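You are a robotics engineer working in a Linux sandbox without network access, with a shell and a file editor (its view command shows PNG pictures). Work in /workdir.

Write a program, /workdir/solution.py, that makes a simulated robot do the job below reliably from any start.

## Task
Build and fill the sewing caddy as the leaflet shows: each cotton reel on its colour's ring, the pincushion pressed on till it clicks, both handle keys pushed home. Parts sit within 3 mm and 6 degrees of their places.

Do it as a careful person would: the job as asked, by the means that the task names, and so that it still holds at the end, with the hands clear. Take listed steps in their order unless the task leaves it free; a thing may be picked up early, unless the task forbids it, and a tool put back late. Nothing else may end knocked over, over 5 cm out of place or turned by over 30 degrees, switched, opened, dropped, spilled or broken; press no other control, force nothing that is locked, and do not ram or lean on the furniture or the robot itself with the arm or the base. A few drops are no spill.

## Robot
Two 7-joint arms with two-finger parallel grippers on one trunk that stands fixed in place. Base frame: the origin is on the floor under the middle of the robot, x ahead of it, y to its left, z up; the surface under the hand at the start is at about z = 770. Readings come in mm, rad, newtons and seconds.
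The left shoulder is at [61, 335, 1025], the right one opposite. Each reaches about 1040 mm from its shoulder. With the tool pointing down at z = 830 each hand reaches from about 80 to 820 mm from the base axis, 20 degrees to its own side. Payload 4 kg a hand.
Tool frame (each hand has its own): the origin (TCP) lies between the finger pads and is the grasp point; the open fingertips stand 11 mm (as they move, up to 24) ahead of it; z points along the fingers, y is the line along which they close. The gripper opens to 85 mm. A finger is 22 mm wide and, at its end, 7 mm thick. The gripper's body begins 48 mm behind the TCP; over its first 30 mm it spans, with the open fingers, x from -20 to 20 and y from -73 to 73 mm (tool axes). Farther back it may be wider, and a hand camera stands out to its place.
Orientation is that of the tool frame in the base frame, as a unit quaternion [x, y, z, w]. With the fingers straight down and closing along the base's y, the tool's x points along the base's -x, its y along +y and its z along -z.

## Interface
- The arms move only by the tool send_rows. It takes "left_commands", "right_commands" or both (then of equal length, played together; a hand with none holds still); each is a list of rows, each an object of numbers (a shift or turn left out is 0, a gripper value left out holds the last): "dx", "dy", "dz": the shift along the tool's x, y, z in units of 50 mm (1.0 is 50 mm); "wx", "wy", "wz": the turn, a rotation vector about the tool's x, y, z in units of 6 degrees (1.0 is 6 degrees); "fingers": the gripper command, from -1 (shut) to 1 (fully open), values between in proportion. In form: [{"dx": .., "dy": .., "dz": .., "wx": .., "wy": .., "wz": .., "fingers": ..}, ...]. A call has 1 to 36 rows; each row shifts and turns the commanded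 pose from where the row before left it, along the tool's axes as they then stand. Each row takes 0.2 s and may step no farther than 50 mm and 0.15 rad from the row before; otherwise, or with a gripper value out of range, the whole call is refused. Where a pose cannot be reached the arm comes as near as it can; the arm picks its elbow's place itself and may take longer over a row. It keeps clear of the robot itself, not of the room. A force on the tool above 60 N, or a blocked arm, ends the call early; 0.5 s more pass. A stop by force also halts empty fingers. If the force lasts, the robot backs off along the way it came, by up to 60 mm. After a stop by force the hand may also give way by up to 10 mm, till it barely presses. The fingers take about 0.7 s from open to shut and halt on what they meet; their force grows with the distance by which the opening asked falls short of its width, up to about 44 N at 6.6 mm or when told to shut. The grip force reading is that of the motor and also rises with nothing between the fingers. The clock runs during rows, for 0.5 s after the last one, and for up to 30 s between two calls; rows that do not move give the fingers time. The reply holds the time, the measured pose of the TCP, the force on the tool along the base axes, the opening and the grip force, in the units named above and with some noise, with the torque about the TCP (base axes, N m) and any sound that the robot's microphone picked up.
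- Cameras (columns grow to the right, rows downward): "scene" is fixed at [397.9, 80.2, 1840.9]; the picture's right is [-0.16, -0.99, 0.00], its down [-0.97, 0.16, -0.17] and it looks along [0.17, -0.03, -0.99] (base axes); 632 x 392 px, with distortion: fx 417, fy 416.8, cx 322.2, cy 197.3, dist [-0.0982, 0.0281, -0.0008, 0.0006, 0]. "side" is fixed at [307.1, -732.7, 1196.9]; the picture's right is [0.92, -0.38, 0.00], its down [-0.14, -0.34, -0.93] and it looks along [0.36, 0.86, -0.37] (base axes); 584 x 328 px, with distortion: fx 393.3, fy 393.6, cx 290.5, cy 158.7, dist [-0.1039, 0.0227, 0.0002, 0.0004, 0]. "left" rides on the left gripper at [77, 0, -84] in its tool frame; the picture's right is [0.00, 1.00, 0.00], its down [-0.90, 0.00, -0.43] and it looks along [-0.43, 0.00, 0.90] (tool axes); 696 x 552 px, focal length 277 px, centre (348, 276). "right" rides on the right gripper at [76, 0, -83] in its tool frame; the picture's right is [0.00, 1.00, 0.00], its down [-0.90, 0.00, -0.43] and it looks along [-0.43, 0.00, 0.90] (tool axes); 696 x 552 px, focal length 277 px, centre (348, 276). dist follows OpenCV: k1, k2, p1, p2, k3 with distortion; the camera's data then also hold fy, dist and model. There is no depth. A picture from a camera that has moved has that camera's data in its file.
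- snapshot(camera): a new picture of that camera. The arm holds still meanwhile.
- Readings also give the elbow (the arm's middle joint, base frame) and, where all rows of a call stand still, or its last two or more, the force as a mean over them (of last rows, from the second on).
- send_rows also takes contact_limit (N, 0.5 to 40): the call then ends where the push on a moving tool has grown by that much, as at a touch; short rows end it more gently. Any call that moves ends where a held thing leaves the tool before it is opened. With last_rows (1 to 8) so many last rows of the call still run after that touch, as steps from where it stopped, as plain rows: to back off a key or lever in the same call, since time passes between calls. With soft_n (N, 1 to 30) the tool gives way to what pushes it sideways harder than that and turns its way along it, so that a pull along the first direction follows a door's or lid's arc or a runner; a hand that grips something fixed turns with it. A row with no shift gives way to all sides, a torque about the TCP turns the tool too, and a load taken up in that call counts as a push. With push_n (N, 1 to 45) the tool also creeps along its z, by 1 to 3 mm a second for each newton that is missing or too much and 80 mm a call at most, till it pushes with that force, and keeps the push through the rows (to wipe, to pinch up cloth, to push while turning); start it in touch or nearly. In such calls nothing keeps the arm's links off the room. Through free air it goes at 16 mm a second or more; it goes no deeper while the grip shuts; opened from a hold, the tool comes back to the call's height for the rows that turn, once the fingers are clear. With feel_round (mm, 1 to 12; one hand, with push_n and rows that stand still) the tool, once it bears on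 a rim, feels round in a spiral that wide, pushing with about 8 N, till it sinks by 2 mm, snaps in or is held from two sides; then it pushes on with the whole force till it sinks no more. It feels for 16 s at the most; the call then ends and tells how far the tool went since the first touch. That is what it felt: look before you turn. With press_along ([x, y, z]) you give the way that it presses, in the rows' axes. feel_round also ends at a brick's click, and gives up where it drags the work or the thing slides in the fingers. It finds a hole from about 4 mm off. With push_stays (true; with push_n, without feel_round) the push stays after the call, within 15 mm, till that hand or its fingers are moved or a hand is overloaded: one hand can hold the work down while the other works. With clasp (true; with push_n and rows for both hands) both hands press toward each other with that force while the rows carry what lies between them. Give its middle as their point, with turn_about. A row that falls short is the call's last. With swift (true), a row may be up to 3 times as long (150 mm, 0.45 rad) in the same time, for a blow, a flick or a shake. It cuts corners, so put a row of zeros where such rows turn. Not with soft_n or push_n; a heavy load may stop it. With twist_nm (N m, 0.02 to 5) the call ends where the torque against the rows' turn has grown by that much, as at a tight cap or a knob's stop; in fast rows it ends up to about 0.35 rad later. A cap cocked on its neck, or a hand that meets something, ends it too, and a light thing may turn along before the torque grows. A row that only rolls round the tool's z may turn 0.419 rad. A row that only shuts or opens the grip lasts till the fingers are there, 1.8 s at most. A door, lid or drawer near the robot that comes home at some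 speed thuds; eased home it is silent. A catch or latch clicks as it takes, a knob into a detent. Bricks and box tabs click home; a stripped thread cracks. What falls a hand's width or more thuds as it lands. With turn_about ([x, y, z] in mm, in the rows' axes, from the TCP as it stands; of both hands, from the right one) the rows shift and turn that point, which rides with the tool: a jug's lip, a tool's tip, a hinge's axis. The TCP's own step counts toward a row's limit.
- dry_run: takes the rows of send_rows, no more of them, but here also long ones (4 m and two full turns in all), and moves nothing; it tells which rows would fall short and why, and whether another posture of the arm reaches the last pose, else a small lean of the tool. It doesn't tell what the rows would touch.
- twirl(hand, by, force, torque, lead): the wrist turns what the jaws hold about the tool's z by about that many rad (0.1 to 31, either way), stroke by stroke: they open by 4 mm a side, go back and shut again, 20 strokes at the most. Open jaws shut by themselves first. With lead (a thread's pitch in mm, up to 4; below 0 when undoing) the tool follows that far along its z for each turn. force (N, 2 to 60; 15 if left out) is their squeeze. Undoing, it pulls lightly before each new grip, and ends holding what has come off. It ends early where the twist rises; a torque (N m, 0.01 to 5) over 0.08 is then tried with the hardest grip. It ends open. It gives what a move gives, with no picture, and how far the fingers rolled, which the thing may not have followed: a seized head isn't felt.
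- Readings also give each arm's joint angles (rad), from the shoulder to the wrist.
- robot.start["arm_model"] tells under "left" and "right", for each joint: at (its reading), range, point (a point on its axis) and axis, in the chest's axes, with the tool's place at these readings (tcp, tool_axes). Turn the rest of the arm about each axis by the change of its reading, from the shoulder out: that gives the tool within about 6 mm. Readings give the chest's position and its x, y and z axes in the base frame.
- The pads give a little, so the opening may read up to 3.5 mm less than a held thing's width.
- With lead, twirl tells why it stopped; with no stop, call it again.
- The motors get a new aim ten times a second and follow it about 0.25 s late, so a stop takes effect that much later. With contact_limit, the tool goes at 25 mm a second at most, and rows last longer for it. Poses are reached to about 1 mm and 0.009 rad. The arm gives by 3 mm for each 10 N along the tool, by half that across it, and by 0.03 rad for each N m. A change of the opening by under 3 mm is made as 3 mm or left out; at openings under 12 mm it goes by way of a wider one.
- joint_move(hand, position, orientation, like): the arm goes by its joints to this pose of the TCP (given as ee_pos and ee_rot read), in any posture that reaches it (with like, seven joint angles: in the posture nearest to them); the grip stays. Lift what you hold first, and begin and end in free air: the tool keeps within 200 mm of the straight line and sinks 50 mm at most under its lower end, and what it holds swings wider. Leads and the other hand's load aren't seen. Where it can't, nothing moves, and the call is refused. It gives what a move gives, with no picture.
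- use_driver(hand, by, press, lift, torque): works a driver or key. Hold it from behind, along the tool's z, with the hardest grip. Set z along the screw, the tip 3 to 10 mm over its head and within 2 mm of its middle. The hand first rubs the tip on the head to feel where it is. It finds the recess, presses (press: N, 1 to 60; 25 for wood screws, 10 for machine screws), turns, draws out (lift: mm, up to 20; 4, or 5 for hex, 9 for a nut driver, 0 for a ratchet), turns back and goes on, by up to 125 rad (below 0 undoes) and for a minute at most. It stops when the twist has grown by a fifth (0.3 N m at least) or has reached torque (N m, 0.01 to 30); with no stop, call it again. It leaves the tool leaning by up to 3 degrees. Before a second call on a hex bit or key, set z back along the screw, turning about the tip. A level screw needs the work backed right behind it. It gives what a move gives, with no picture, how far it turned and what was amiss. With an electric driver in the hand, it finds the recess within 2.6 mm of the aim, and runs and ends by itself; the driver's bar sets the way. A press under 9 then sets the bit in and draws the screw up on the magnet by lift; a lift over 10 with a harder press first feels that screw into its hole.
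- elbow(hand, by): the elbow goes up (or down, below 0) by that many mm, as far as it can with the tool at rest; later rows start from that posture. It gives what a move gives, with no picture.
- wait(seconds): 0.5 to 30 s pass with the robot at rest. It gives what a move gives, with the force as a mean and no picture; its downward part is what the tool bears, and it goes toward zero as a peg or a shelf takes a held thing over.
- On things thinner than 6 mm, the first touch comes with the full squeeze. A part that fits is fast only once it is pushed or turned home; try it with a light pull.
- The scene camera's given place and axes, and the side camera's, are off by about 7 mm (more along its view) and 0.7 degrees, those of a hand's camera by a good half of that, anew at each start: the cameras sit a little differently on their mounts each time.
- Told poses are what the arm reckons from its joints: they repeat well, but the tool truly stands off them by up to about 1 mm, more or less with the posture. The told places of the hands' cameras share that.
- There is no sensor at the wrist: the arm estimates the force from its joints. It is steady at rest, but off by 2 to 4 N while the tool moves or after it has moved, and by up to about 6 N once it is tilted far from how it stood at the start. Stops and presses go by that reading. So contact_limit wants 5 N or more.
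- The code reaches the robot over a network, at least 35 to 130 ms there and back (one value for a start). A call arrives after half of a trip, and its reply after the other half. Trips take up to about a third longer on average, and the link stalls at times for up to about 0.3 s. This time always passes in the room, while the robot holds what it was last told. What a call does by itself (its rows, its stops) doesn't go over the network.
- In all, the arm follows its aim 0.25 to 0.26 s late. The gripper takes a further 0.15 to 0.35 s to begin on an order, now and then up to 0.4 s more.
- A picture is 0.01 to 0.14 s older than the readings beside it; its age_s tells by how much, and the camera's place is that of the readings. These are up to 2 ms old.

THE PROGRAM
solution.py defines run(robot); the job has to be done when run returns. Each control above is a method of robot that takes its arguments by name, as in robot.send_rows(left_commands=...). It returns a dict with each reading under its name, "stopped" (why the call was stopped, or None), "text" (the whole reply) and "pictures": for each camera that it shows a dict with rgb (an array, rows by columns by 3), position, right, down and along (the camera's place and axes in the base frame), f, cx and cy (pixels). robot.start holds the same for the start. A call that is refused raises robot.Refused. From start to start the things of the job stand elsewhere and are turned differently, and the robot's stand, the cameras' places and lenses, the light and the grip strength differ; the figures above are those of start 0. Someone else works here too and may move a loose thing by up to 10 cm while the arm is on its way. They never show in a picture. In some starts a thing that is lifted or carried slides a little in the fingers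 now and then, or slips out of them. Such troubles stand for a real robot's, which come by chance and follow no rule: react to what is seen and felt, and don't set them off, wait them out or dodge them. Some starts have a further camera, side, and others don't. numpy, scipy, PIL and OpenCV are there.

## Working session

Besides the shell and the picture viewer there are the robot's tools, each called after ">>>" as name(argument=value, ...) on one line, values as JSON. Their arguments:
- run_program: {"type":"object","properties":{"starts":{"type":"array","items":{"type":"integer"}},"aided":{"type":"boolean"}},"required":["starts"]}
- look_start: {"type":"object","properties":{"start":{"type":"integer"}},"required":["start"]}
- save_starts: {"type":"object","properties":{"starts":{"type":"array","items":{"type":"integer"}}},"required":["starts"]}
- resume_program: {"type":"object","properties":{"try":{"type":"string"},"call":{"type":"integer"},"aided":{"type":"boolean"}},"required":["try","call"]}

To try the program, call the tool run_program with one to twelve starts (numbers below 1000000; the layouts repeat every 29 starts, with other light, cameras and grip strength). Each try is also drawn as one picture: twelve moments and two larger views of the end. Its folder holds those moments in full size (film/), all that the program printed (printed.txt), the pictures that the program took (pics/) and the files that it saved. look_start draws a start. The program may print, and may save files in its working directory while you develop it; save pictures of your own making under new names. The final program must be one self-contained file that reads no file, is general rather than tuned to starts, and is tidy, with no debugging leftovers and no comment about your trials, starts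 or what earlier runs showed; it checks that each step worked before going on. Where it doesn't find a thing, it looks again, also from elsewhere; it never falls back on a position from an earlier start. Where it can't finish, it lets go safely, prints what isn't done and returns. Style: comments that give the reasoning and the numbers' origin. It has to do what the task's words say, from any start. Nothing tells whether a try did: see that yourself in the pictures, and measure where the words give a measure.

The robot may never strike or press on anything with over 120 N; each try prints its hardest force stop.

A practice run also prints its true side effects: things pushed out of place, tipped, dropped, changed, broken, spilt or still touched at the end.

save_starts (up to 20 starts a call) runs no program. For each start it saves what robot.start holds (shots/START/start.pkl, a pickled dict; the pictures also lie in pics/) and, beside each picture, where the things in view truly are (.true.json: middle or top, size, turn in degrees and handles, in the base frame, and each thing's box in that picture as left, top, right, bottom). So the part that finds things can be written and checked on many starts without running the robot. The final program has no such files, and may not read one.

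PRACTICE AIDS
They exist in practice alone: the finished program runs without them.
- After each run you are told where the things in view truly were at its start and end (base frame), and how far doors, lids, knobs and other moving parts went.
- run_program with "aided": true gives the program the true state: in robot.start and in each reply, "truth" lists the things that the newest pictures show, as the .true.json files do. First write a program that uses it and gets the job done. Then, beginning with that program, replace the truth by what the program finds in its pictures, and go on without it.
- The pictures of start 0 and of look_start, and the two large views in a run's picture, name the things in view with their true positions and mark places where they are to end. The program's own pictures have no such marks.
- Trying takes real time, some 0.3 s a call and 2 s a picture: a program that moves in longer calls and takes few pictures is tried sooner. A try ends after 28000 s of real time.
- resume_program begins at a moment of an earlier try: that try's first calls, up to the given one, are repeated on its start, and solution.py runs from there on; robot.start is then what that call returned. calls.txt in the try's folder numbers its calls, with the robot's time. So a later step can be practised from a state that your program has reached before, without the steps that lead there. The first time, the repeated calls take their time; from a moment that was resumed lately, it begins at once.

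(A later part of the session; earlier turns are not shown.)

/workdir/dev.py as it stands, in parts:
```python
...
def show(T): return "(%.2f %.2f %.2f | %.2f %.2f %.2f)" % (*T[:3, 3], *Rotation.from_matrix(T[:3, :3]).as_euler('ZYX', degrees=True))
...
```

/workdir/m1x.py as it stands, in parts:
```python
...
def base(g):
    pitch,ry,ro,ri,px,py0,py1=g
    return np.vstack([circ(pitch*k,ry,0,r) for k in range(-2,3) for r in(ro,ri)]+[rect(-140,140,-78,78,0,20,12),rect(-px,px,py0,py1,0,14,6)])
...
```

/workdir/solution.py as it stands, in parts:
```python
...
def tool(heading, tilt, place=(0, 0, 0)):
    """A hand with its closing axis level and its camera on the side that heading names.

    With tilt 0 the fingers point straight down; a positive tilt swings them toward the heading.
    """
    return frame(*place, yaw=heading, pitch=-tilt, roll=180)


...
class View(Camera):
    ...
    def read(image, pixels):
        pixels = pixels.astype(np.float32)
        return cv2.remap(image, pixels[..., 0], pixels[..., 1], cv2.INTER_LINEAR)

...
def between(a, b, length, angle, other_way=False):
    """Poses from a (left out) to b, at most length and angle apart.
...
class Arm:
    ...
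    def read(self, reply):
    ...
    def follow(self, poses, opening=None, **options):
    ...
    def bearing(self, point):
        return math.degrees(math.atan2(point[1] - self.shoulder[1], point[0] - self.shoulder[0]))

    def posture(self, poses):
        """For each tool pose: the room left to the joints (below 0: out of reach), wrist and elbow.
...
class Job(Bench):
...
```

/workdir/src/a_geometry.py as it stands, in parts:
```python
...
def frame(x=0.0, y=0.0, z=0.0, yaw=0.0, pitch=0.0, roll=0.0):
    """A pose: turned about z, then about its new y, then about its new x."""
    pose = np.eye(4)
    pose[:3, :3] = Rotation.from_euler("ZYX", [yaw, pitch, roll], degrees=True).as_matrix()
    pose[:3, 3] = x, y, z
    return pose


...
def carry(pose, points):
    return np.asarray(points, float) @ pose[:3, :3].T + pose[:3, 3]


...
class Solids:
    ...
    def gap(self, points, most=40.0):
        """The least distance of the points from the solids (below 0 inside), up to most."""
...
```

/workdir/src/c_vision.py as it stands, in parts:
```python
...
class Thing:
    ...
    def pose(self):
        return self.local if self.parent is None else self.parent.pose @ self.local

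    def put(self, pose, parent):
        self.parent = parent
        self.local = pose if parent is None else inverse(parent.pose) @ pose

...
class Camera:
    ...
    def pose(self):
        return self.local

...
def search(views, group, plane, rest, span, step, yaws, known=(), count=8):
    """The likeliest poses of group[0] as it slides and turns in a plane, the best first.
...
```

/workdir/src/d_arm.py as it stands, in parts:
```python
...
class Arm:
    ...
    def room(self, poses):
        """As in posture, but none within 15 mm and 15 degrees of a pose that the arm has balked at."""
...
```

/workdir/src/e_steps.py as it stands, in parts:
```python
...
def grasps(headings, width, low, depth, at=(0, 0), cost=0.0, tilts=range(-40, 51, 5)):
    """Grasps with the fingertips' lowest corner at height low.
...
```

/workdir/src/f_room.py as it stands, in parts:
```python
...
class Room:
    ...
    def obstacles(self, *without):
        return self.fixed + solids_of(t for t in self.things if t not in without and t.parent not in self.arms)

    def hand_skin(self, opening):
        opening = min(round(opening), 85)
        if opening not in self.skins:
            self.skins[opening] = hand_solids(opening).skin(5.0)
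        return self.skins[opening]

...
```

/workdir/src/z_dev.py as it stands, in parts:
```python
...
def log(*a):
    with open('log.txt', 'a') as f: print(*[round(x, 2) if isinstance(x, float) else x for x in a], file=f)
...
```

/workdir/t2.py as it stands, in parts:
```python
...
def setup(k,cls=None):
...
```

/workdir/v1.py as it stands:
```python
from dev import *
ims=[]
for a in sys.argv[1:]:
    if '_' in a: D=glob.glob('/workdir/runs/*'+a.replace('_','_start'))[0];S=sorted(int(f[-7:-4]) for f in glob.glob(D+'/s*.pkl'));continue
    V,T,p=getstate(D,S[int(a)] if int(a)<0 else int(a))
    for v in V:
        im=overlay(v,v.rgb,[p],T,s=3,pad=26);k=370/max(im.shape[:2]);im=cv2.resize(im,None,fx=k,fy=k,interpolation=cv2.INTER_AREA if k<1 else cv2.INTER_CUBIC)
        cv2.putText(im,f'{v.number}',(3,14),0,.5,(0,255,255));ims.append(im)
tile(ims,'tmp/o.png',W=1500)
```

View /workdir/runs/013_start34/film/02_67s.png

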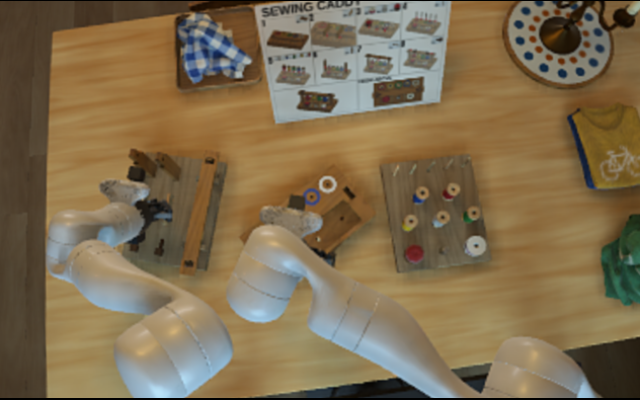

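```bash
cd /workdir && python - <<'E'
import re,glob,numpy as np
for s in range(33,45):
    L=[l for l in open(f'runs/013_start{s}/log.txt') if l.startswith('   .')]
    for side in 'lr':
        e=[int(re.search(r'elb (\d+)',l)[1]) for l in L if l.split()[2]==side]
        print(s,side,np.percentile(e,[25,50,75,90,100]).round(),end=' | ')
    print()
E
grep '^   \. [0-9]* l' runs/013_start44/log.txt | awk '$2<=142 && $4>3' | sed 's/  */ /g' | sed -E 's/err.*room/room/' | tail -22 | cut -c1-110;  grep '^   \. [0-9]* r' runs/013_start41/log.txt | awk '$2<=456 && $4>3' | sed 's/  */ /g' | sed -E 's/err.*room/room/' | tail -10 | cut -c1-110
```

```text
33 l [ 13.  21.  31.  67. 173.] | 33 r [  6.  15.  21.  54. 192.] | 
34 l [178. 217. 280. 317. 499.] | 34 r [ 14.  23.  32.  72. 199.] | 
35 l [ 65. 113. 139. 171. 342.] | 35 r [ 53.  62.  73.  84. 401.] | 
36 l [ 55.  79. 117. 168. 284.] | 36 r [ 55.  92. 106. 119. 184.] | 
37 l [ 29.  50.  89. 112. 197.] | 37 r [  6.  18.  28.  33. 184.] | 
38 l [ 12.  40. 102. 143. 270.] | 38 r [  8.  17.  23. 146. 328.] | 
39 l [ 37.  50.  86.  93. 195.] | 39 r [ 29.  43.  60.  69. 215.] | 
40 l [ 32.  40.  97. 102. 198.] | 40 r [  9.  14.  18.  34. 265.] | 
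41 l [ 13.  35.  80. 110. 175.] | 41 r [104. 133. 147. 157. 388.] | 
42 l [ 47.  71. 109. 123. 172.] | 42 r [ 51.  74. 104. 151. 280.] | 
43 l [ 24.  51.  77. 110. 246.] | 43 r [ 13.  22.  56.  84. 333.] | 
44 l [ 70. 219. 291. 335. 448.] | 44 r [ 31.  65.  85. 155. 244.] | 
 . 45 l 4 [675.9 480.8 854.8] room 107 elb 93 q [1.3 0.4 0.8 0.2] t 78.0 100 
 . 50 l 5 [676.4 482.3 854.6] room 105 elb 92 q [1.3 0.4 0.8 0.2] t 83.2 107 
 . 52 l 21 [693.2 39. 866.9] room 91 elb 70 q [ 1.1 0.5 1. -0.3] t 93.3 122 
 . 58 l 11 {'contact_limit': 6} [694.6 39.6 832.7] room 101 elb 71 q [ 1.1 0.5 0.9 -0.3] t 103.8 138 
 . 59 l 4 {'push_n': 9} [695.3 39.5 832.2] F [-2.5 2.7 9.2] w 4.8 28.3 room 100 elb 70 q [ 1.1 0.5 0.9 -0.3] t
 . 61 l 4 [694.9 39.2 853.2] room 97 elb 69 q [ 1.1 0.4 0.9 -0.3] t 108.1 143 
 . 65 l 9 [ 438.2 -203.7 897.8] room 91 elb 98 q [ 1.4 0.6 0.8 -0.3] t 116.5 153 
 . 67 l 4 [ 484.5 -277.5 850.8] room 75 elb 89 q [ 1. 0.6 0.9 -0.1] t 118.2 156 
 . 72 l 5 [ 484.5 -277.6 850.2] room 76 elb 91 q [ 1. 0.6 0.9 -0.1] t 124.2 164 
 . 73 l 28 [735. 144. 867.5] room 64 elb 128 q [0.9 0.5 1.1 0.8] t 130.5 171 
 . 81 l 10 {'contact_limit': 6} [736.5 142.7 828.6] room 68 elb 130 q [0.9 0.6 1.1 0.8] t 140.9 188 
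 . 87 l 14 [ 434.8 -154.3 908.4] room 98 elb 106 q [ 1.3 0.6 1.1 -0.4] t 150.7 200 
 . 89 l 4 [ 484.2 -209. 851.2] room 78 elb 91 q [ 1. 0.6 1.1 -0.4] t 152.5 203 
 . 95 l 5 [ 484.3 -209.4 846.3] room 76 elb 89 q [ 1. 0.6 1.1 -0.4] t 158.8 210 
 . 96 l 20 [709.5 72.7 847.2] room 67 elb 76 q [ 0.9 0.5 1.1 -0.3] t 163.4 214 
 . 103 l 9 {'contact_limit': 6} [710.1 72. 817.5] room 69 elb 77 q [ 0.9 0.5 1.1 -0.3] t 173.8 233 
 . 104 l 4 {'push_n': 9} [710.2 71.9 817.5] F [-2.9 1.3 8.7] w 19.5 31.1 room 69 elb 77 q [ 0.9 0.5 1.1 -0.3] 
 . 106 l 4 [710.3 72.2 842.4] room 65 elb 75 q [ 0.9 0.5 1.1 -0.2] t 178.6 239 
 . 115 l 19 [ 393.2 -236.8 846.1] room 36 elb 63 q [ 0.7 0.3 1.4 -1.9] t 203.9 271 
 . 117 l 16 [ 428.4 390.3 1042.8] room 97 elb 114 q [ 1.9 0.3 1. -0.2] t 212.3 281 
 . 127 l 13 [618. 119.8 860.2] room 25 elb 248 q [1.9 1. 0.3 0.2] t 232.0 303 
 . 141 l 7 [602.3 -48.6 899.6] room 54 elb 281 q [ 1.5 1.5 1.1 -0.8] t 251.2 328 ['left hand out of reach, app
 . 343 r 4 {'push_n': 9} [585.7 57.4 860.3] F [-1.9 -0.2 9. ] w 29.6 32.5 room 101 elb 88 q [ 1.2 -0.6 1.1 0.8
 . 345 r 5 [585.8 57.2 889.7] room 93 elb 85 q [ 1.1 -0.6 1.1 0.7] t 506.2 695 
 . 358 r 17 [ 430.3 -391.2 1038.5] room 98 elb 15 q [ 1.9 -0. 1. 0.2] t 527.1 715 
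 . 360 r 11 [ 471.5 -298.2 947.9] room 20 elb 226 q [ 2.3 -0. 0.2 1.1] t 536.5 724 
 . 382 r 6 [440.1 -93.7 947.6] room 24 elb 182 q [ 2.3 -0.1 0. 0.9] t 571.3 764 
 . 424 r 13 [ 429.5 -390.2 1039. ] room 98 elb 19 q [1.9 0. 1. 0.2] t 625.2 845 
 . 426 r 11 [ 504.3 -211.3 972.1] room 41 elb 180 q [ 2.3 -0.2 0.1 1. ] t 634.0 856 
 . 440 r 9 [ 598. -147.5 968.3] room 91 elb 82 q [ 1.4 0.4 1.1 -0.3] t 652.9 889 
 . 455 r 21 [410.2 -23.9 974.9] room 91 elb 230 q [ 1.9 1.2 1.3 -1.7] t 681.9 930 ['right hand out of reach, a
 . 456 r 9 [411.5 -23.3 976. ] room 93 elb 229 q [ 1.9 1.2 1.3 -1.7] t 683.1 932 ['right hand out of reach, ap
```

```bash
cd /workdir && for s in 33 34 35 36 37 38 39 40 41 42 43 44; do ./L 13 $s | grep -A4 ') SLID' | grep -E 'line_up|DOWN|PRESSED|CAUGHT|CHECK' | sed -E 's/base \(.*\] held/held/' | sed "s/^/$s /" | cut -c1-130; done | head -70
```

```text
33 210:line_up pin held (-8.96 20.15 -0.03 | -0.06 0.00 0.01) SLID [0.00/0, 0.93/32]
33 214:line_up pin held (0.11 0.05 -0.03 | 0.21 -0.01 -0.01)  [0.00/0, 0.83/37]
33 219:DOWN pin 1 [-0.28 -0.81 -1.39] short 0
33 221:PRESSED pin 9 -11.79 [-1.2  0.9  4.2]
33 226:CHECK pin [0.91/32, 0.00/0] (-0.12 -0.02 -0.00 | 0.00 0.12 0.06)
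33 491:line_up reel held (-1.20 8.62 0.55 | 1.34 -0.02 -0.15) SLID [0.73/80, 0.87/67]
33 495:line_up reel held (-0.06 0.05 0.12 | -0.08 -0.03 -0.15)  [0.73/80, 0.87/68]
33 501:DOWN reel 1 [-0.63 -0.19  0.01] short 0
33 503:PRESSED reel 9 -0.19 [-2.5 -0.9  9.5]
33 508:CHECK reel [0.80/74, 0.81/84] (-1.00 0.78 0.03 | -0.00 0.64 0.06)
33 527:line_up upright held (4.11 -5.11 -0.06 | 0.58 0.11 0.67) SLID [0.49/82, 0.82/160]
33 531:line_up upright held (-0.80 -0.29 0.13 | -0.01 0.10 0.15)  [0.45/88, 0.85/156]
33 536:DOWN upright 1 [0.79 0.52 5.06] short 0
33 538:CAUGHT [0.86 0.18 4.89]
33 541:PRESSED upright 9 4.54 [ 0.9 -1.2  8.4]
33 590:line_up upright held (-1.29 4.20 -0.28 | -0.70 0.15 0.22) SLID [0.63/60, 0.82/134]
33 594:DOWN upright 1 [-0.4  -0.56  1.48] short 0
33 596:PRESSED upright 9 1.38 [-2.5  1.   8.3]
33 601:CHECK upright [0.76/186, 0.44/58] (0.02 0.19 5.27 | 0.29 0.05 0.65)
33 752:line_up upright held (-1.54 4.91 0.44 | 0.08 0.29 0.14) SLID [0.58/111, 0.69/129]
33 757:DOWN upright 1 [-0.3   0.16  1.36] short 0
33 759:PRESSED upright 9 1.26 [-1.   2.4  8.1]
33 764:CHECK upright [0.77/193, 0.60/106] (0.18 0.26 2.93 | -0.21 -0.03 0.46)
34 460:line_up pin held (-6.36 17.87 0.00 | -0.72 -0.00 -0.00) SLID [0.00/0, 0.75/32]
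34 464:line_up pin held (-0.14 -0.05 -0.02 | -0.05 -0.00 -0.01)  [0.00/0, 0.59/34]
34 468:DOWN pin 1 [-0.29 -0.17 -2.18] short 0
34 470:PRESSED pin 9 -15.58 [-2.3  1.9  0.1]
34 475:CHECK pin [0.78/32, 0.90/12] (0.04 -0.39 0.01 | 0.00 -0.07 0.04)
36 213:line_up pincushion held (-2.86 5.74 -0.78 | 0.25 -0.05 -0.20) SLID [0.53/68, 0.24/40]
36 217:DOWN pincushion 1 [0.9  0.08 0.99] short 0
36 219:PRESSED pincushion 20 0.43 [-3.8  0.5 17.2]
36 221:PRESSED pincushion 27 -2.89 [-1.  -1.8 23. ]
36 226:CHECK pincushion [0.47/39, 0.59/71] (0.05 -0.11 0.58 | 0.00 -0.26 0.15)
37 210:line_up pin held (-2.42 3.18 0.12 | -2.30 0.02 0.03) SLID [0.64/10, 0.61/26]
37 216:DOWN pin 1 [-0.02  0.11 -0.68] short 0
37 218:PRESSED pin 9 -5.28 [-1.1 -1.9  7.8]
37 223:CHECK pin [0.74/29, 0.85/28] (-0.13 0.16 0.00 | -0.00 -0.07 0.10)
39 312:line_up pin held (-5.07 19.71 -0.03 | -3.53 0.03 0.11) SLID [0.64/20, 0.47/35]
39 316:line_up pin held (-1.01 7.61 0.00 | 4.23 0.02 0.11) SLID [0.50/26, 0.54/44]
39 321:line_up pin held (-0.37 -0.11 0.11 | -1.19 0.03 0.07)  [0.48/27, 0.68/43]
39 326:DOWN pin 1 [ 0.22 -0.17 -1.78] short 0
39 328:PRESSED pin 9 -19.18 [-0.7  0.9 -1.4]
39 333:CHECK pin [0.90/32, 0.73/32] (-0.91 -0.20 0.04 | -0.00 0.31 -0.37)
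40 55:line_up divider held (0.65 -2.03 0.30 | 0.60 -0.08 0.21) SLID [0.66/39, 0.69/102]
40 59:DOWN divider 1 [ 0.01 -0.77  1.64] short 0
40 61:PRESSED divider 9 1.53 [-0.9  2.5  9. ]
40 66:CHECK divider [0.89/68, 0.68/60] (-0.39 -0.22 -0.02 | -0.05 -0.11 -0.09)
40 86:line_up divider held (-0.04 -2.15 0.33 | 0.05 0.02 0.28) SLID [0.63/38, 0.75/101]
40 91:DOWN divider 1 [ 0.02 -0.08  1.7 ] short 0
40 93:PRESSED divider 9 1.7 [-0.1  1.1  8.8]
40 98:CHECK divider [0.85/56, 0.72/59] (0.07 0.10 -0.00 | -0.10 -0.04 0.03)
44 907:line_up handle bar held (1.82 -5.30 -0.09 | 0.45 -0.54 -0.42) SLID [0.18/46, 0.70/225]
```

```bash
cd /workdir && for a in "33 210" "34 460" "39 312" "39 316"; do set -- $a; sed -n "$(($2-2))p" runs/013_start$1/log.txt; done; python v1.py 013_33 37 013_34 $(sed -n 458p runs/013_start34/log.txt | awk '{print $2}') 013_39 $(sed -n 310p runs/013_start39/log.txt | awk '{print $2}') $(sed -n 314p runs/013_start39/log.txt | awk '{print $2}')
```

```text
   view 41 right
   view 79 right
   view 61 right
   view 63 right
```

```bash
cd /workdir && python v1.py 013_33 41 013_34 79 013_39 61 63
```

```text
(no output)
```

View /workdir/tmp/o.png

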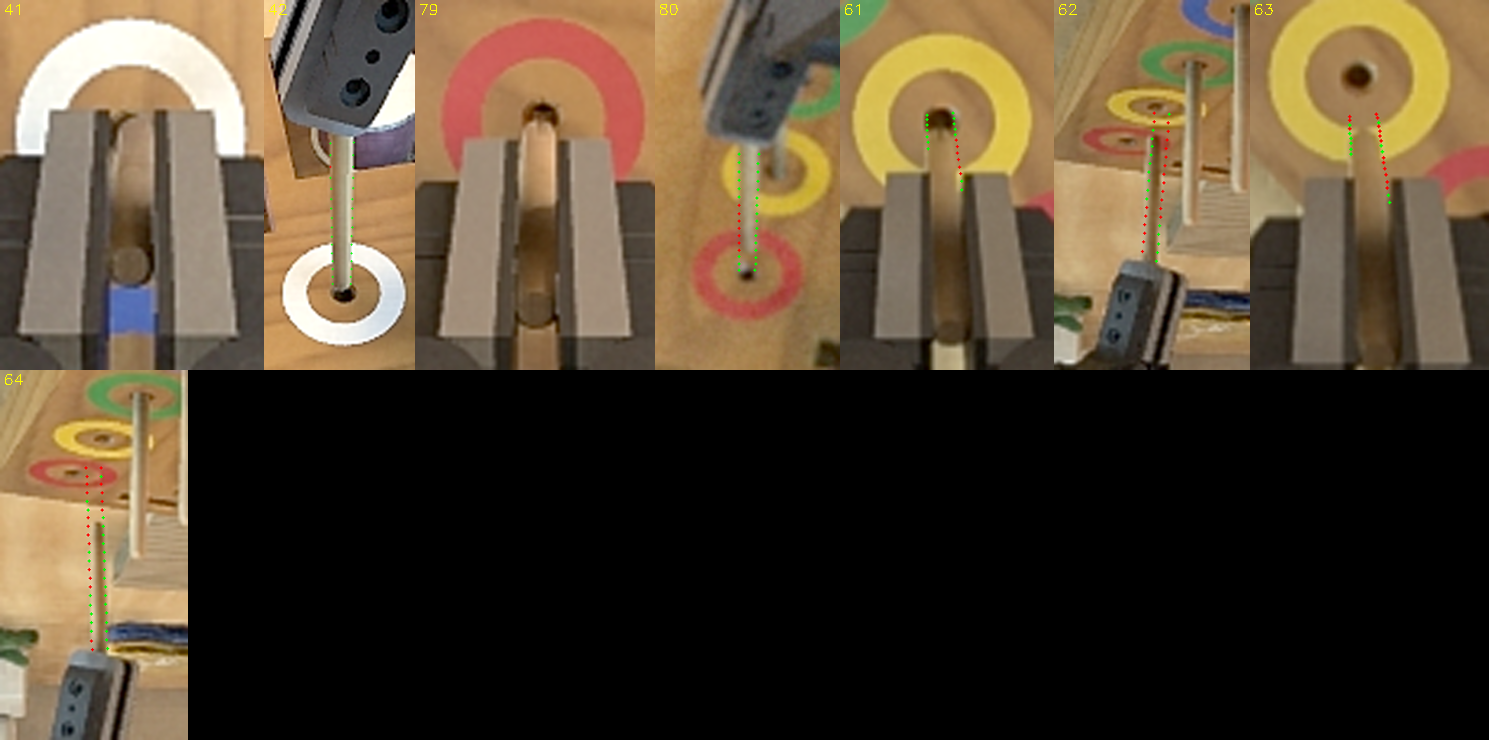

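```bash
cd /workdir && ./L 13 44 | awk -F: '$1>=160 && $1<=260' | grep -v 'review.*rack' | sed -E 's/base \(.*\] held/held/' | cut -c1-150 | head -36;  ./L 13 44 | awk -F: '$1>=300 && $1<=362' | grep -v 'review.*rack' | sed -E 's/base \(.*\] held/held/' | cut -c1-150 | head -30
```

```text
163:review pincushion 0.60/43 (-72.00 -95.24 -0.02 | 150.00 -0.01 -0.00)
167:review pincushion 0.09/72 (-71.02 -97.87 -0.01 | 150.00 -0.01 0.00)
168:   spot pincushion 0.71/26 (504.02 -185.46 796.22 | 7.51 -3.63 -3.03)
169:   spot pincushion 0.49/33 (498.18 -176.86 818.30 | 113.85 87.73 -179.38)
170:   spot pincushion 0.61/36 (504.16 -177.40 840.91 | -172.59 2.87 -177.28)
171:SPOT pincushion 0.61/36 (504.16 -177.40 840.91 | -172.59 2.87 -177.28) 2
172:plan pincushion left tilt 52 w 43 cost 12.6 head 27 RELAY
176:review pincushion 0.04/73 (505.98 -177.62 841.03 | 27.40 -1.76 176.47)
177:   spot pincushion 0.46/67 (515.11 -198.79 797.97 | 7.44 0.58 0.53)
178:   spot pincushion 0.39/66 (518.38 -198.71 810.09 | 0.16 -0.44 -2.56)
179:   spot pincushion 0.36/71 (512.41 -200.79 817.68 | -145.13 86.80 -178.99)
180:   spot pincushion 0.36/73 (504.48 -203.74 830.19 | -143.91 86.98 -178.32)
181:   spot pincushion 0.44/73 (498.13 -207.36 838.97 | -171.99 0.95 -179.07)
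182:SPOT pincushion 0.46/67 (515.11 -198.79 797.97 | 7.44 0.58 0.53) 0
183:plan pincushion right tilt 14 w 43 cost 1.0 head -13 
187:review pincushion 0.29/43 (513.74 -199.14 797.97 | -12.57 0.73 0.29)
190:review pincushion 0.35/69 (512.81 -199.25 797.98 | -12.57 0.74 0.30)
199:line_up pincushion held (-0.57 -0.14 0.22 | 2.35 0.01 0.07)  [0.62/64, 0.60/38]
204:DOWN pincushion 1 [0.63 0.06 2.63] short 0
206:PRESSED pincushion 20 2.1 [-6.7 -4.7 18.8]
208:PRESSED pincushion 27 0.81 [-12.5  -8.1  26.6]
213:CHECK pincushion [0.61/42, 0.65/70] (-0.02 -0.08 -0.21 | 0.00 0.12 -0.08)
214:===== pin
215:plan pin left tilt 25 w 6 cost 0.9 head -39 
218:TROUBLE the left hand didn't get there: it fell short call 141
219:plan pin left tilt 25 w 6 cost 0.9 head -39 
221:TROUBLE the left hand didn't get there: it fell short call 142
222:plan pin left tilt 25 w 6 cost 0.9 head -39 
224:TROUBLE the left hand didn't get there: it fell short call 143
225:plan pin left tilt 25 w 6 cost 0.9 head -39 
229:review pin 0.63/34 (-84.26 100.21 -19.00 | 50.00 -0.00 0.02)
231:TROUBLE the left hand didn't get there: it fell short call 146
232:plan pin left tilt 25 w 6 cost 1.0 head -19 
234:TROUBLE the left hand didn't get there: it fell short call 147
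235:plan pin left tilt 25 w 6 cost 1.0 head -19 
237:TROUBLE the left hand didn't get there: it fell short call 148
302:DOWN pin 1 [ 0.44 -0.27 -1.38] short 0
304:PRESSED pin 9 -1.47 [-2.4 -3.4  9.2]
309:CHECK pin [0.94/32, 0.94/32] (0.01 0.04 0.00 | -0.00 0.16 -0.04)
310:===== pin
311:plan pin right tilt 10 w 6 cost 0.0 head 11 
315:review pin 0.00/0 (42.00 100.00 -19.00 | 100.00 0.00 0.00)
319:review pin 0.97/34 (42.01 100.03 -19.00 | 100.00 0.00 0.02)
328:line_up pin held (-0.00 -0.00 -0.09 | 0.49 -0.01 -0.04)  [0.17/10, 0.25/25]
331:DOWN pin 1 [ 1.94  1.35 35.48] short 0
333:CAUGHT [ 3.69  2.91 33.59]
335:TROUBLE the pin missed its seat call 212
339:line_up pin held (0.67 0.14 -0.05 | 1.09 0.00 -0.00)  [0.15/10, 0.23/25]
345:DOWN pin 2 [ 2.44  1.02 23.96] short 0
348:CAUGHT [  7.35   4.85 -33.87]
351:PRESSED pin 9 -18.27 [-1.2 -0.5  0.8]
356:CHECK pin [0.21/35, 0.75/44] (-0.20 -0.03 19.99 | 0.00 -0.35 0.58)
360:PUSHED pin 14 -33.7 [-0.9 -0.6  0.2]
```

```bash
cd /workdir && ./R 13 44 319 352 | sed -E 's/base \(.*\] held/held/' | cut -c1-170; python v1.py 013_44 $(sed -n 326p runs/013_start44/log.txt | awk '{print $2}') $(sed -n 337p runs/013_start44/log.txt | awk '{print $2}') $(sed -n 162p runs/013_start44/log.txt | awk '{print $2}' | grep '^[0-9]') $(sed -n '160,190p' runs/013_start44/log.txt | grep '^   view' | awk '{print $2}')
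```

```text
review pin 0.97/34 (42.01 100.03 -19.00 | 100.00 0.00 0.02)
 . 201 r 4 c10 [ 680.7 -249.7 862.3] err [-0.2 0.2 0.6] 0.14 F [0.6 0.1 0.7] w 16.0 0.0 room 106 elb 66 q [ 1.3 0.3 0.9 -0.2] t 326.9 421 
 . 202 r 1 c8 [ 681.3 -249.7 858.3] err [0.4 0.2 0.6] 0.55 F [ 0.5 -0.4 -0.2] w 16.0 0.1 room 108 elb 65 q [ 1.3 0.3 0.9 -0.2] t 327.7 421 
 . 203 r 1 c8 [ 680.6 -249.8 857.5] err [-0.3 0.1 -0.2] 0.41 F [ 0.9 0.3 -1. ] w 16.0 0.0 room 106 elb 66 q [ 1.3 0.3 0.9 -0.2] t 328.6 422 
 . 204 r 1 [ 680.6 -249.9 857.5] F [ 0.9 0.3 -1.3] w 6.0 28.8 room 106 elb 65 q [ 1.3 0.3 0.9 -0.2] t 329.8 423 
 . 205 r 6 [ 681. -250.5 892.9] err [ 0.4 -0.6 0.4] 0.11 F [-1.6 0.1 -2.6] w 5.5 29.4 room 98 elb 63 q [ 1.2 0.3 1. -0.1] t 331.5 425 
 . 206 r 14 [616.3 56.9 902.9] err [-0. 1. 0.] 0.32 F [-0.2 -0.4 -1.1] w 6.0 29.9 room 75 elb 69 q [ 1. 0.4 1.1 -0.1] t 335.1 429 
 view 57 right
 view 58 left
line_up pin held (-0.00 -0.00 -0.09 | 0.49 -0.01 -0.04) [0.17/10, 0.25/25]
 . 209 r 1 c8 [617.8 57. 902.1] err [1.4 1.1 6.2] 0.27 F [0. 0.2 5.3] w 6.0 29.3 room 76 elb 70 q [ 1. 0.4 1.1 -0.1] t 336.6 433 
 . 210 r 2 c8 [617.8 57. 900.9] err [1.4 1.1 9. ] 0.46 F [ 0.2 1. -0.8] w 6.0 29.7 room 77 elb 71 q [ 1. 0.4 1.1 -0.1] t 337.9 435 ['stopped in row 2 (right hand): CONTAC
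DOWN pin 1 [ 1.94 1.35 35.48] short 0
 . 211 r 3 {'push_n': 12} [619.5 58.2 899. ] F [1.6 1.5 9. ] w 6.0 29.6 room 77 elb 70 q [ 1. 0.4 1.1 -0.1] t 339.1 437 
CAUGHT [ 3.69 2.91 33.59]
 . 212 r 2 [617. 55.9 903.7] err [-2.5 -2.3 -9.3] 0.82 F [ 0.2 0.6 -1.9] w 5.5 29.5 room 74 elb 68 q [ 1. 0.4 1.1 -0.1] t 340.0 438 
TROUBLE the pin missed its seat call 212
 . 213 r 2 [616.5 56.3 902.8] err [ 0.1 0.4 -0.1] 0.53 F [ 0.6 0.1 -0.9] w 5.5 28.8 room 77 elb 69 q [ 1. 0.4 1.1 -0.1] t 341.0 439 
 view 59 right
 view 60 left
line_up pin held (0.67 0.14 -0.05 | 1.09 0.00 -0.00) [0.15/10, 0.23/25]
 . 216 r 1 c8 [615.8 55.3 899.1] err [0.1 0.2 3.7] 0.13 F [1.5 0.5 3.5] w 6.0 29.6 room 84 elb 70 q [ 1. 0.4 1.1 -0.1] t 342.5 445 
 . 217 r 1 c8 [618.7 56.7 897.2] err [3. 1.6 5.8] 0.76 F [ 2.5 1.6 10.1] w 5.5 29.0 room 85 elb 71 q [ 1. 0.4 1.1 -0.1] t 343.4 447 
 . 218 r 1 c8 [617.4 56.8 897.1] err [1.7 1.7 5.7] 0.61 F [ 5. 3.2 14.3] w 6.0 29.7 room 85 elb 70 q [ 1. 0.4 1.1 -0.2] t 344.2 448 
 . 219 r 1 c8 [615.9 55.4 892.3] err [0.2 0.3 0.9] 0.59 F [ 6.5 4.1 16.1] w 5.5 29.1 room 88 elb 71 q [ 1.1 0.4 1.1 -0.2] t 345.1 449 
 . 220 r 12 c6 [618.3 56.1 888.9] err [ 2.6 1. 25. ] 0.15 F [ 0. 0.1 -0.2] w 5.5 29.2 room 83 elb 70 q [ 1. 0.4 1.1 -0.1] t 347.4 452 ['stopped in row 8 (right hand): CON
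DOWN pin 2 [ 2.44 1.02 23.96] short 0
 . 221 r 3 {'push_n': 12} [620.5 58.3 886.1] F [2.3 1.4 8.2] w 5.5 29.1 room 84 elb 69 q [ 1. 0.4 1.1 -0.1] t 348.6 454 
 . 222 r 4 {'push_n': 10, 'feel_round': 3} [626.8 63.2 831.1] F [-0.2 0. 2.1] w 5.5 29.1 room 66 elb 64 q [ 0.9 0.4 1.1 -0.1] t 357.3 468 ['the right tool went since the 
CAUGHT [ 7.35 4.85 -33.87]
 . 223 r 9 c12 [627.1 63.5 864.1] err [0.3 0.3 0.1] 0.00 F [-1.4 -0.6 -2.3] w 5.5 29.3 room 59 elb 61 q [ 0.9 0.4 1.2 -0.1] t 359.7 471 
 . 224 r 4 {'push_n': 9} [627.5 63.5 846.7] F [-1.2 -0.5 0.8] w 5.5 28.9 room 63 elb 63 q [ 0.9 0.4 1.1 -0.1] t 361.1 473 
PRESSED pin 9 -18.27 [-1.2 -0.5 0.8]
 . 225 r 1 [627.4 63.5 847.1] F [-1.3 -0.5 0.8] w 12.8 0.0 room 63 elb 62 q [ 0.9 0.4 1.1 -0.1] t 362.2 474 
```

View /workdir/tmp/o.png

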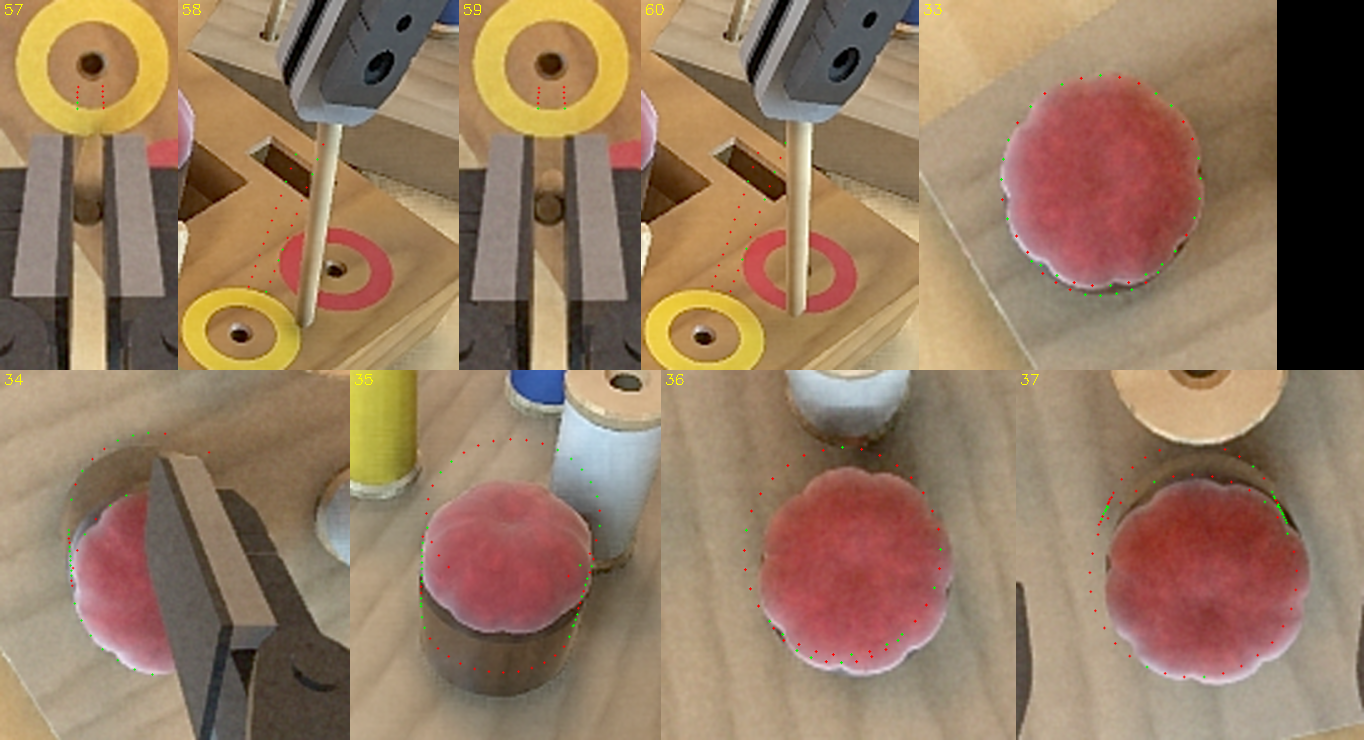

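```bash
cd /workdir && cat runs/013_start*/log.txt | grep -o "heard[^']*" | sort | uniq -c; for s in 35 36 37; do ./L 13 $s 'SLID [0-9]|PINCH|CHECK key' | cut -c1-130; done; grep -A12 '^SLID' runs/013_start35/log.txt | grep '^   \.' | sed 's/  */ /g' | cut -c1-120 | head -8;  grep -B7 '^PINCH' runs/013_start35/log.txt | grep '^   \.' | sed 's/  */ /g' | cut -c1-110 | head -7; for s in 42 43; do grep -B3 'TROUBLE.*slipped' runs/013_start$s/log.txt | sed 's/  */ /g' | cut -c1-200; done; grep -h 'heard' runs/013_start35/log.txt | sed 's/  */ /g' | cut -c1-220
```

```text
     12 heard: snap
629:SLID 1 level 0.91 [-16.87  -1.42   1.09] short 12 [0.3 0.4 1.1]
634:CHECK key [0.78/45, 0.64/94] (-18.65 -1.09 1.49 | 1.11 -0.06 1.04)
644:PINCH 28.0 [-1.1 -0.3  1.3]
649:CHECK key [0.75/60, 0.72/63] (0.10 1.14 -0.66 | -0.11 -0.34 -0.91)
675:SLID 1 level 0.33 [-13.08  -0.23   0.34] short 12 [6.3 1.8 5.5]
680:CHECK key [0.73/65, 0.79/68] (-12.74 -0.16 0.03 | 0.21 -0.33 -0.07)
689:PINCH 28.0 [2.9 1.1 0.7]
694:CHECK key [0.72/61, 0.72/66] (0.11 -0.17 -1.11 | -0.65 -0.51 -0.08)
672:SLID 1 level 0.3 [-11.42  -0.27   0.16] short 12 [-2.3 -0.3  2.3]
677:CHECK key [0.58/76, 0.68/70] (-13.76 -0.29 0.63 | 0.15 0.12 0.46)
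688:PINCH 27.6 [-1.5 -1.1 -1.5]
694:CHECK key [0.47/74, 0.67/54] (-0.05 0.37 0.53 | 0.04 -0.29 0.35)
743:SLID 1 level 0.39 [-12.01  -0.1    0.26] short 12 [-0.1  0.6  1.8]
748:CHECK key [0.59/72, 0.72/49] (-14.31 -0.07 0.13 | 0.39 0.20 0.13)
758:PINCH 27.6 [ 0.4  0.1 -0.6]
763:CHECK key [0.83/44, 0.73/48] (-0.00 0.64 -0.77 | 0.04 -0.86 -0.54)
621:SLID 1 level 1.55 [-13.11   0.06   1.71] short 12 [-1.7 -2.   1.4]
626:CHECK key [0.67/81, 0.65/77] (-14.82 -0.04 0.13 | -0.31 -0.50 -0.19)
635:PINCH 28.1 [-1.4 -1.5  0.8]
640:CHECK key [0.72/53, 0.72/80] (-0.43 -0.15 1.90 | 0.13 0.30 -0.24)
666:SLID 1 level -0.08 [-13.5    1.15  -0.03] short 12 [0.8 0.6 3.5]
671:CHECK key [0.43/23, 0.72/65] (-16.03 0.51 -0.72 | -0.07 -0.43 -0.21)
681:PINCH 28.1 [-0.6  0.8  1.1]
686:CHECK key [0.57/60, 0.78/80] (0.08 -0.37 -0.10 | 0.90 -0.28 0.68)
 . 432 l 1 [637.8 84. 937.6] F [0.9 0.3 0.7] w 22.8 0.1 room 78 elb 61 q [ 1.1 0.4 1.2 -1. ] t 662.7 877 
 . 433 l 4 [637.6 84.1 962.5] err [-0.2 0.1 0.4] 0.11 F [1.1 0. 0.1] w 22.8 0.1 room 72 elb 60 q [ 1. 0.4 1.3 -1. ] t 66
 . 436 l 13 [654.3 95.6 964.4] err [ 0.3 0.8 -1. ] 0.30 F [ 0.9 -0.9 1.5] w 55.6 0.0 room 74 elb 130 q [1. 0.5 1.3 0.7] 
 . 437 l 3 {'contact_limit': 8} [653.8 94.5 943.6] err [-0.2 -0.3 0.2] 0.28 F [ 1.2 -0.4 2.2] w 55.6 0.1 room 78 elb 132
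 . 438 l 1 {'contact_limit': 8} [653.9 94.5 939.7] err [-0.1 -0.3 0.3] 0.39 F [-0.1 -0.5 1.2] w 55.6 0.0 room 79 elb 133
 . 439 l 3 [653.8 94.6 939.9] err [ 0. -0.4 -0.4] 0.47 F [-0.5 0.5 0.3] w 50.8 0.0 room 81 elb 134 q [1.1 0.5 1.2 0.6] t
 . 440 l 3 [655.7 96.1 940.9] err [-0.3 0.3 -0.2] 0.54 F [ 0.9 -1.2 -0.6] w 46.8 0.0 room 81 elb 133 q [1.1 0.5 1.2 0.7]
 . 441 l 3 [658.7 96.9 941.9] err [0.5 0.2 0.1] 0.28 F [ 0.4 -0.2 -0.1] w 41.6 0.2 room 78 elb 130 q [1. 0.5 1.2 0.7] t 
 . 438 l 1 {'contact_limit': 8} [653.9 94.5 939.7] err [-0.1 -0.3 0.3] 0.39 F [-0.1 -0.5 1.2] w 55.6 0.0 room 
 . 439 l 3 [653.8 94.6 939.9] err [ 0. -0.4 -0.4] 0.47 F [-0.5 0.5 0.3] w 50.8 0.0 room 81 elb 134 q [1.1 0.5 
 . 440 l 3 [655.7 96.1 940.9] err [-0.3 0.3 -0.2] 0.54 F [ 0.9 -1.2 -0.6] w 46.8 0.0 room 81 elb 133 q [1.1 0.
 . 441 l 3 [658.7 96.9 941.9] err [0.5 0.2 0.1] 0.28 F [ 0.4 -0.2 -0.1] w 41.6 0.2 room 78 elb 130 q [1. 0.5 1
 . 442 l 3 [660.9 97.8 942.8] err [0.5 0.3 0.4] 0.26 F [-0.6 0.6 0.3] w 36.8 0.1 room 78 elb 131 q [1. 0.5 1.2
 . 443 l 3 [662.2 97.8 942.5] err [-0.4 -0.5 -0.3] 0.28 F [-0.8 -0.3 0.6] w 31.6 0.0 room 77 elb 129 q [1. 0.5
 . 444 l 1 [662.1 97.8 942.6] F [-1.1 -0.3 1.3] w 28.0 40.0 room 77 elb 129 q [1. 0.5 1.2 0.7] t 682.1 909 
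 . 177 r 6 [ 715.4 -328. 890.7] err [ 0.1 0.3 -0.6] 0.00 F [-0.3 1.3 -1.7] w 6.0 27.2 room 92 elb 73 q [ 1.1 -0.5 1.1 0.3] t 261.6 368 
 . 178 r 18 [ 637.5 -193.9 902.5] err [ 45. -201.4 0.5] 16.96 F [-0.6 0.5 0.1] w 0.0 23.3 room 104 elb 72 q [ 1.4 -0.4 1. 0.3] t 263.8 371 ['stopped in row 8 (right hand): the held thing left the tool
 . 179 r 1 [ 637.4 -193.5 902.5] F [-0.8 0.4 -0.3] w 12.8 0.0 room 103 elb 72 q [ 1.4 -0.4 1. 0.3] t 265.0 371 
TROUBLE the pin slipped out of the right hand call 179
 . 418 r 10 [ 428.7 -389.1 1038.4] err [-1.2 1. 0.3] 0.21 F [0.9 1.1 1.5] w 41.2 0.1 room 98 elb 23 q [ 1.9 -0.1 1. 0.3] t 586.8 782 
 . 419 l 22 [474. -9.6 848.6] err [ 16.6 125.8 27.3] 13.32 F [ 1.6 -0.8 -0.4] w 0.0 29.0 room 84 elb 37 q [ 1.7 -0.3 0.7 0.4] t 590.3 786 ['stopped in row 15 (left hand): the held thing left the tool;
 . 420 l 1 [473.8 -9.6 848.3] F [ 1.1 -0.5 -0.2] w 22.8 0.0 room 84 elb 37 q [ 1.7 -0.3 0.7 0.4] t 591.5 786 
TROUBLE the key slipped out of the left hand call 420
 . 127 l 4 {'push_n': 27} [491. 7.9 829. ] F [-4.4 5.4 26.7] w 42.8 39.8 room 41 elb 38 q [ 1.8 -0. 0.4 -0.5] t 202.9 278 ['heard: snap']
```

```bash
cd /workdir && cat t5.py; cat t2.py | head -30
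```

```text
# pinch / push reachability over all layouts
from t2 import *
for k in map(int,sys.argv[1:]):
    R=setup(k,Job);o=[]
    for step in R.steps:
      for p in sorted(step,key=lambda p:-(R.base.pose@p.seat)[0,3]):
        p.put(R.base.pose@p.seat,R.base)
        try:
            if p.shape is KEY: a,T=R.handle(p,grasps([90,-90],49,7.8,4,(0,0)),[frame()])
            else: a,T=R.handle(p,grasps([0,90],14 if p.shape in(REEL,RIBBON) else 0,p.shape.skin[:,2].max(),0,tilts=range(-15,31,5)),p.rest.alike)
            o.append(f'{p.name[:3]}:{a.side[0]}{tilt_of(T):.0f}')
        except Trouble: o.append(p.name[:3]+':NONE')
    print(k,' '.join(x for x in o if 'NONE' in x or 'key' in x),flush=True)
from dev import *
class Rb:
    def __init__(s,k): s.start=load(f'shots/{k}/start.pkl')
def truth(k):
    T=[]
    for c in ('scene','left','right','side'):
        try: T+=json.load(open(f'shots/{k}/pics/000_{c}.true.json'))['things']
        except FileNotFoundError: pass
    return T
def setup(k,cls=None):
    T=truth(k);f=lambda n:[t for t in T if t['name']==n]
    R=(cls or Room)(Rb(k));R.table=770
    b=f('sewing caddy base')[0];R.base.local=frame(*b['centre'][:2],806,b['yaw'])
    b=f('red cotton reel')[0];R.racks[0].local=frame(*b['centre'][:2],794,b['yaw'])@frame(-36,-35)
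    b=f('caddy handle bar')[0];R.racks[1].local=frame(*b['centre'][:2],796,b['yaw']-90)@frame(-68,0)
    U=[]
    for t in f('caddy upright'):
        if not any(abs(t['centre'][0]-u['centre'][0])+abs(t['centre'][1]-u['centre'][1])<5 for u in U): U.append(t)
    for p,t in zip([p for p in R.parts if p.name=='upright'],U): p.put(frame(*t['centre'][:2],t['foot_top_z'][0],t['yaw']),None)
    for t in (R.base,*R.racks,*R.parts): t.known=True
    far=max(carry(R.base.pose,BASE.skin)[:,0].max()+10,815)
    R.fixed=box(250,1500,-1000,1000,700,770)+box(0,60,-320,200,0,320).at(frame(far,0,770,pitch=24))
    return R
def chain(R,p):
    o=''
    for i in range(4):
        pl=R.plan(p,p.pose,p.rest,R.seating(p)) or R.plan_relay(p)
        if not pl: return o+'NONE'
        L=R.landing(pl.arm,p,pl.grasp,pl.target)
        o+=f"{pl.arm.side[0]}{tilt_of(pl.pick@pl.grasp.pose):.0f}"+(f",{tilt_of(L.goal@pl.grasp.pose):.0f}" if p.rest is not pl.target.rest else '')+f"/{pl.cost:.0f}"+(f's{L.short}' if L.short!=pl.target.shorts[0] else '')
```

```bash
cd /workdir && cat > t6.py <<'E'
from t2 import *
R=setup(14,Job)
for p in R.parts: p.put(R.base.pose@p.seat,R.base)
key=max(R.parts[-2:],key=lambda p:p.pose[0,3]);print(show(key.pose))
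ob=R.obstacles(key);sk=R.hand_skin(49)
for arm in R.arms:
  for h in (90,-90):
    for t in (-60,-40,-20,0,20,30,40,50,60,70,80):
        o=[]
        for roll in (0,-15,15,-25,25):
            g=grasps([h],49,7.8,4,(0,0),tilts=[t])[0];T=key.pose@frame(z=11)@frame(pitch=roll)@frame(z=-11)@g.pose
            r=arm.room(T)[0];o.append(f'{r:.0f}/{ob.gap(carry(T,sk),5):.1f}' if r>-10 else '-')
        if o!=['-']*5: print(arm.side,h,t,o)
E
python t6.py
```

```text
(800.39 -81.81 912.00 | 7.00 0.00 0.00)
left 90 -60 ['2/4.5', '44/-0.2', '-', '72/-5.2', '-']
left 90 -40 ['-', '25/-0.2', '-', '66/-5.2', '-']
left 90 -20 ['-', '-', '-', '24/-5.2', '-']
left -90 20 ['-', '-', '-', '24/-5.2', '-']
left -90 30 ['-', '5/-0.2', '-', '49/-5.2', '-']
left -90 40 ['-', '25/-0.2', '-', '66/-5.2', '-']
left -90 50 ['-', '39/-0.2', '-', '42/-5.2', '-']
left -90 60 ['2/4.5', '44/-0.2', '-', '18/-5.2', '-']
left -90 70 ['12/4.5', '33/-0.2', '-', '5/-5.2', '-']
left -90 80 ['15/4.5', '24/-0.2', '-2/-0.2', '0/-5.2', '-']
right 90 -20 ['-', '-', '-', '12/-5.2', '-']
right 90 0 ['-', '-7/-0.2', '-', '49/-5.2', '-']
right 90 20 ['-', '9/-0.2', '-', '63/-5.2', '-']
right 90 30 ['-', '11/-0.2', '-', '51/-5.2', '-']
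right 90 40 ['-', '8/-0.2', '-', '35/-5.2', '-']
right 90 50 ['-', '0/-0.2', '-', '26/-5.2', '-']
right 90 60 ['-', '-', '-', '17/-5.2', '-']
right 90 70 ['-', '-', '-', '-7/-5.2', '-']
right -90 -60 ['-', '-', '-', '17/-5.2', '-']
right -90 -40 ['-', '8/-0.2', '-', '52/-5.2', '-']
right -90 -20 ['-', '9/-0.2', '-', '63/-5.2', '-']
right -90 0 ['-', '-7/-0.2', '-', '49/-5.2', '-']
right -90 20 ['-', '-', '-', '12/-5.2', '-']
```

```bash
cd /workdir && cat src/[a-y]_*.py src/z_dev.py > solution.py && cat >> solution.py <<'E'

def _run(robot):
    job = Job(robot); L, R = job.arms
    def st(tag, a, rep=None):
        if rep: a.read(rep)
        r, w, e = a.posture(a.pose)
        log(tag, a.side, a.pose[:3,3].round(1), 'q', np.round(a.joints, 2), 'elbow', a.elbow.round(), 'model', e[0].round(), 'room', r[0].round(), rep and rep['time_s'], rep and [l for l in rep['text'].split('\n') if not l.startswith(('left_', 'right_', 'chest', 'time_s'))], rep and list(rep.get('pictures') or []))
    for a in job.arms:
        x, y, _ = a.pose[:3, 3] - a.elbow
        a.follow(between(a.pose, tool(math.degrees(math.atan2(y, x)), 0, a.pose[:3, 3]), 45, 8)); st('turn', a)
        st('elbow', a, robot.elbow(hand=a.side, by=100))
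    R.follow(between(R.pose, tool(0, 15, (430,-390,1040)), 45, 8)); st('park', R)
    a = L
    for g in [tool(0,15,(430,390,1040)), tool(-40,55,(480,200,980)), tool(-30,60,(440,100,980)), tool(0,10,(640,420,1000)), tool(-60,10,(500,-100,1000)), tool(30,45,(450,60,990)), tool(0,15,(430,390,1040)), tool(-90,50,(600,150,990)), tool(0,10,(640,420,1000))]:
        a.follow(between(a.pose, g, 45, 8)); st('go', a)
        r, w, e = a.posture(a.pose)
        st('elbow', a, robot.elbow(hand=a.side, by=float(max(e[0][2]-a.elbow[2], 0)+5)))
    for g in [tool(0,15,(430,390,1040)), tool(-40,55,(480,200,980)), tool(-30,60,(440,100,980)), tool(0,10,(640,420,1000)), tool(0,15,(400,400,1080)), tool(-60,55,(500,100,980)), tool(0,15,(430,390,1040)),tool(-60,10,(500,-100,1000))]:
        a.follow(between(a.pose, g, 45, 8)); st('go', a)
    st('down', a, robot.elbow(hand=a.side, by=-150))
    try:
        st('jm', a, robot.joint_move(hand=a.side, position=a.pose[:3,3].tolist(), orientation=Rotation.from_matrix(a.pose[:3,:3]).as_quat().tolist(), like=[-math.radians(a.bearing(a.pose[:3,3])), .4, 0, 1.4, 0, 1.2, a.joints[6]]))
    except robot.Refused as e: log('refused', e)
E
```

```text
(no output)
```

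>>> run_program(starts=[44])

```text
start 44: the program ran to its end; ended at 87 s after 33 calls; force stops 0; side effects: none; picture: runs/014_start44/film.png
truly, at the start (base frame, mm): sewing caddy base middle [679.0, 84.0, 795.0], turned 69.0 degrees; caddy divider middle [681.0, 481.0, 802.0], turned -101.0 degrees; caddy upright middle [770.0, 465.0, 851.0], turned -101.0 degrees; handle key middle [595.0, 497.0, 803.0], turned -11.0 degrees; caddy divider middle [670.0, 422.0, 802.0], turned -101.0 degrees; caddy upright middle [758.0, 406.0, 851.0], turned -101.0 degrees; handle key middle [584.0, 438.0, 803.0], turned -11.0 degrees; caddy handle bar middle [661.0, 345.0, 812.0], turned -11.0 degrees; spool pin middle [680.0, -124.0, 817.0], turned -89.0 degrees; red cotton reel middle [617.0, -245.0, 820.0], turned -89.0 degrees; spool pin middle [680.0, -166.0, 817.0], turned -89.0 degrees; yellow cotton reel middle [555.0, -138.0, 820.0], turned -89.0 degrees; spool pin middle [681.0, -208.0, 817.0], turned -89.0 degrees; green cotton reel middle [558.0, -282.0, 820.0], turned -89.0 degrees; spool pin middle [682.0, -250.0, 817.0], turned -89.0 degrees; blue cotton reel middle [616.0, -173.0, 820.0], turned -89.0 degrees
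truly, at the end (base frame, mm): sewing caddy base middle [679.0, 84.0, 795.0], turned 69.0 degrees; caddy divider middle [681.0, 481.0, 802.0], turned -101.0 degrees; caddy upright middle [770.0, 465.0, 851.0], turned -101.0 degrees; handle key middle [595.0, 497.0, 803.0], turned -11.0 degrees; caddy divider middle [670.0, 422.0, 802.0], turned -101.0 degrees; caddy upright middle [758.0, 406.0, 851.0], turned -101.0 degrees; handle key middle [584.0, 438.0, 803.0], turned -11.0 degrees; caddy handle bar middle [661.0, 345.0, 812.0], turned -11.0 degrees; spool pin middle [680.0, -124.0, 817.0], turned -89.0 degrees; red cotton reel middle [617.0, -245.0, 820.0], turned -89.0 degrees; spool pin middle [680.0, -166.0, 817.0], turned -89.0 degrees; yellow cotton reel middle [555.0, -138.0, 820.0], turned -89.0 degrees; spool pin middle [681.0, -208.0, 817.0], turned -89.0 degrees; green cotton reel middle [558.0, -282.0, 820.0], turned -89.0 degrees; spool pin middle [682.0, -250.0, 817.0], turned -89.0 degrees; blue cotton reel middle [616.0, -173.0, 820.0], turned -89.0 degrees
```

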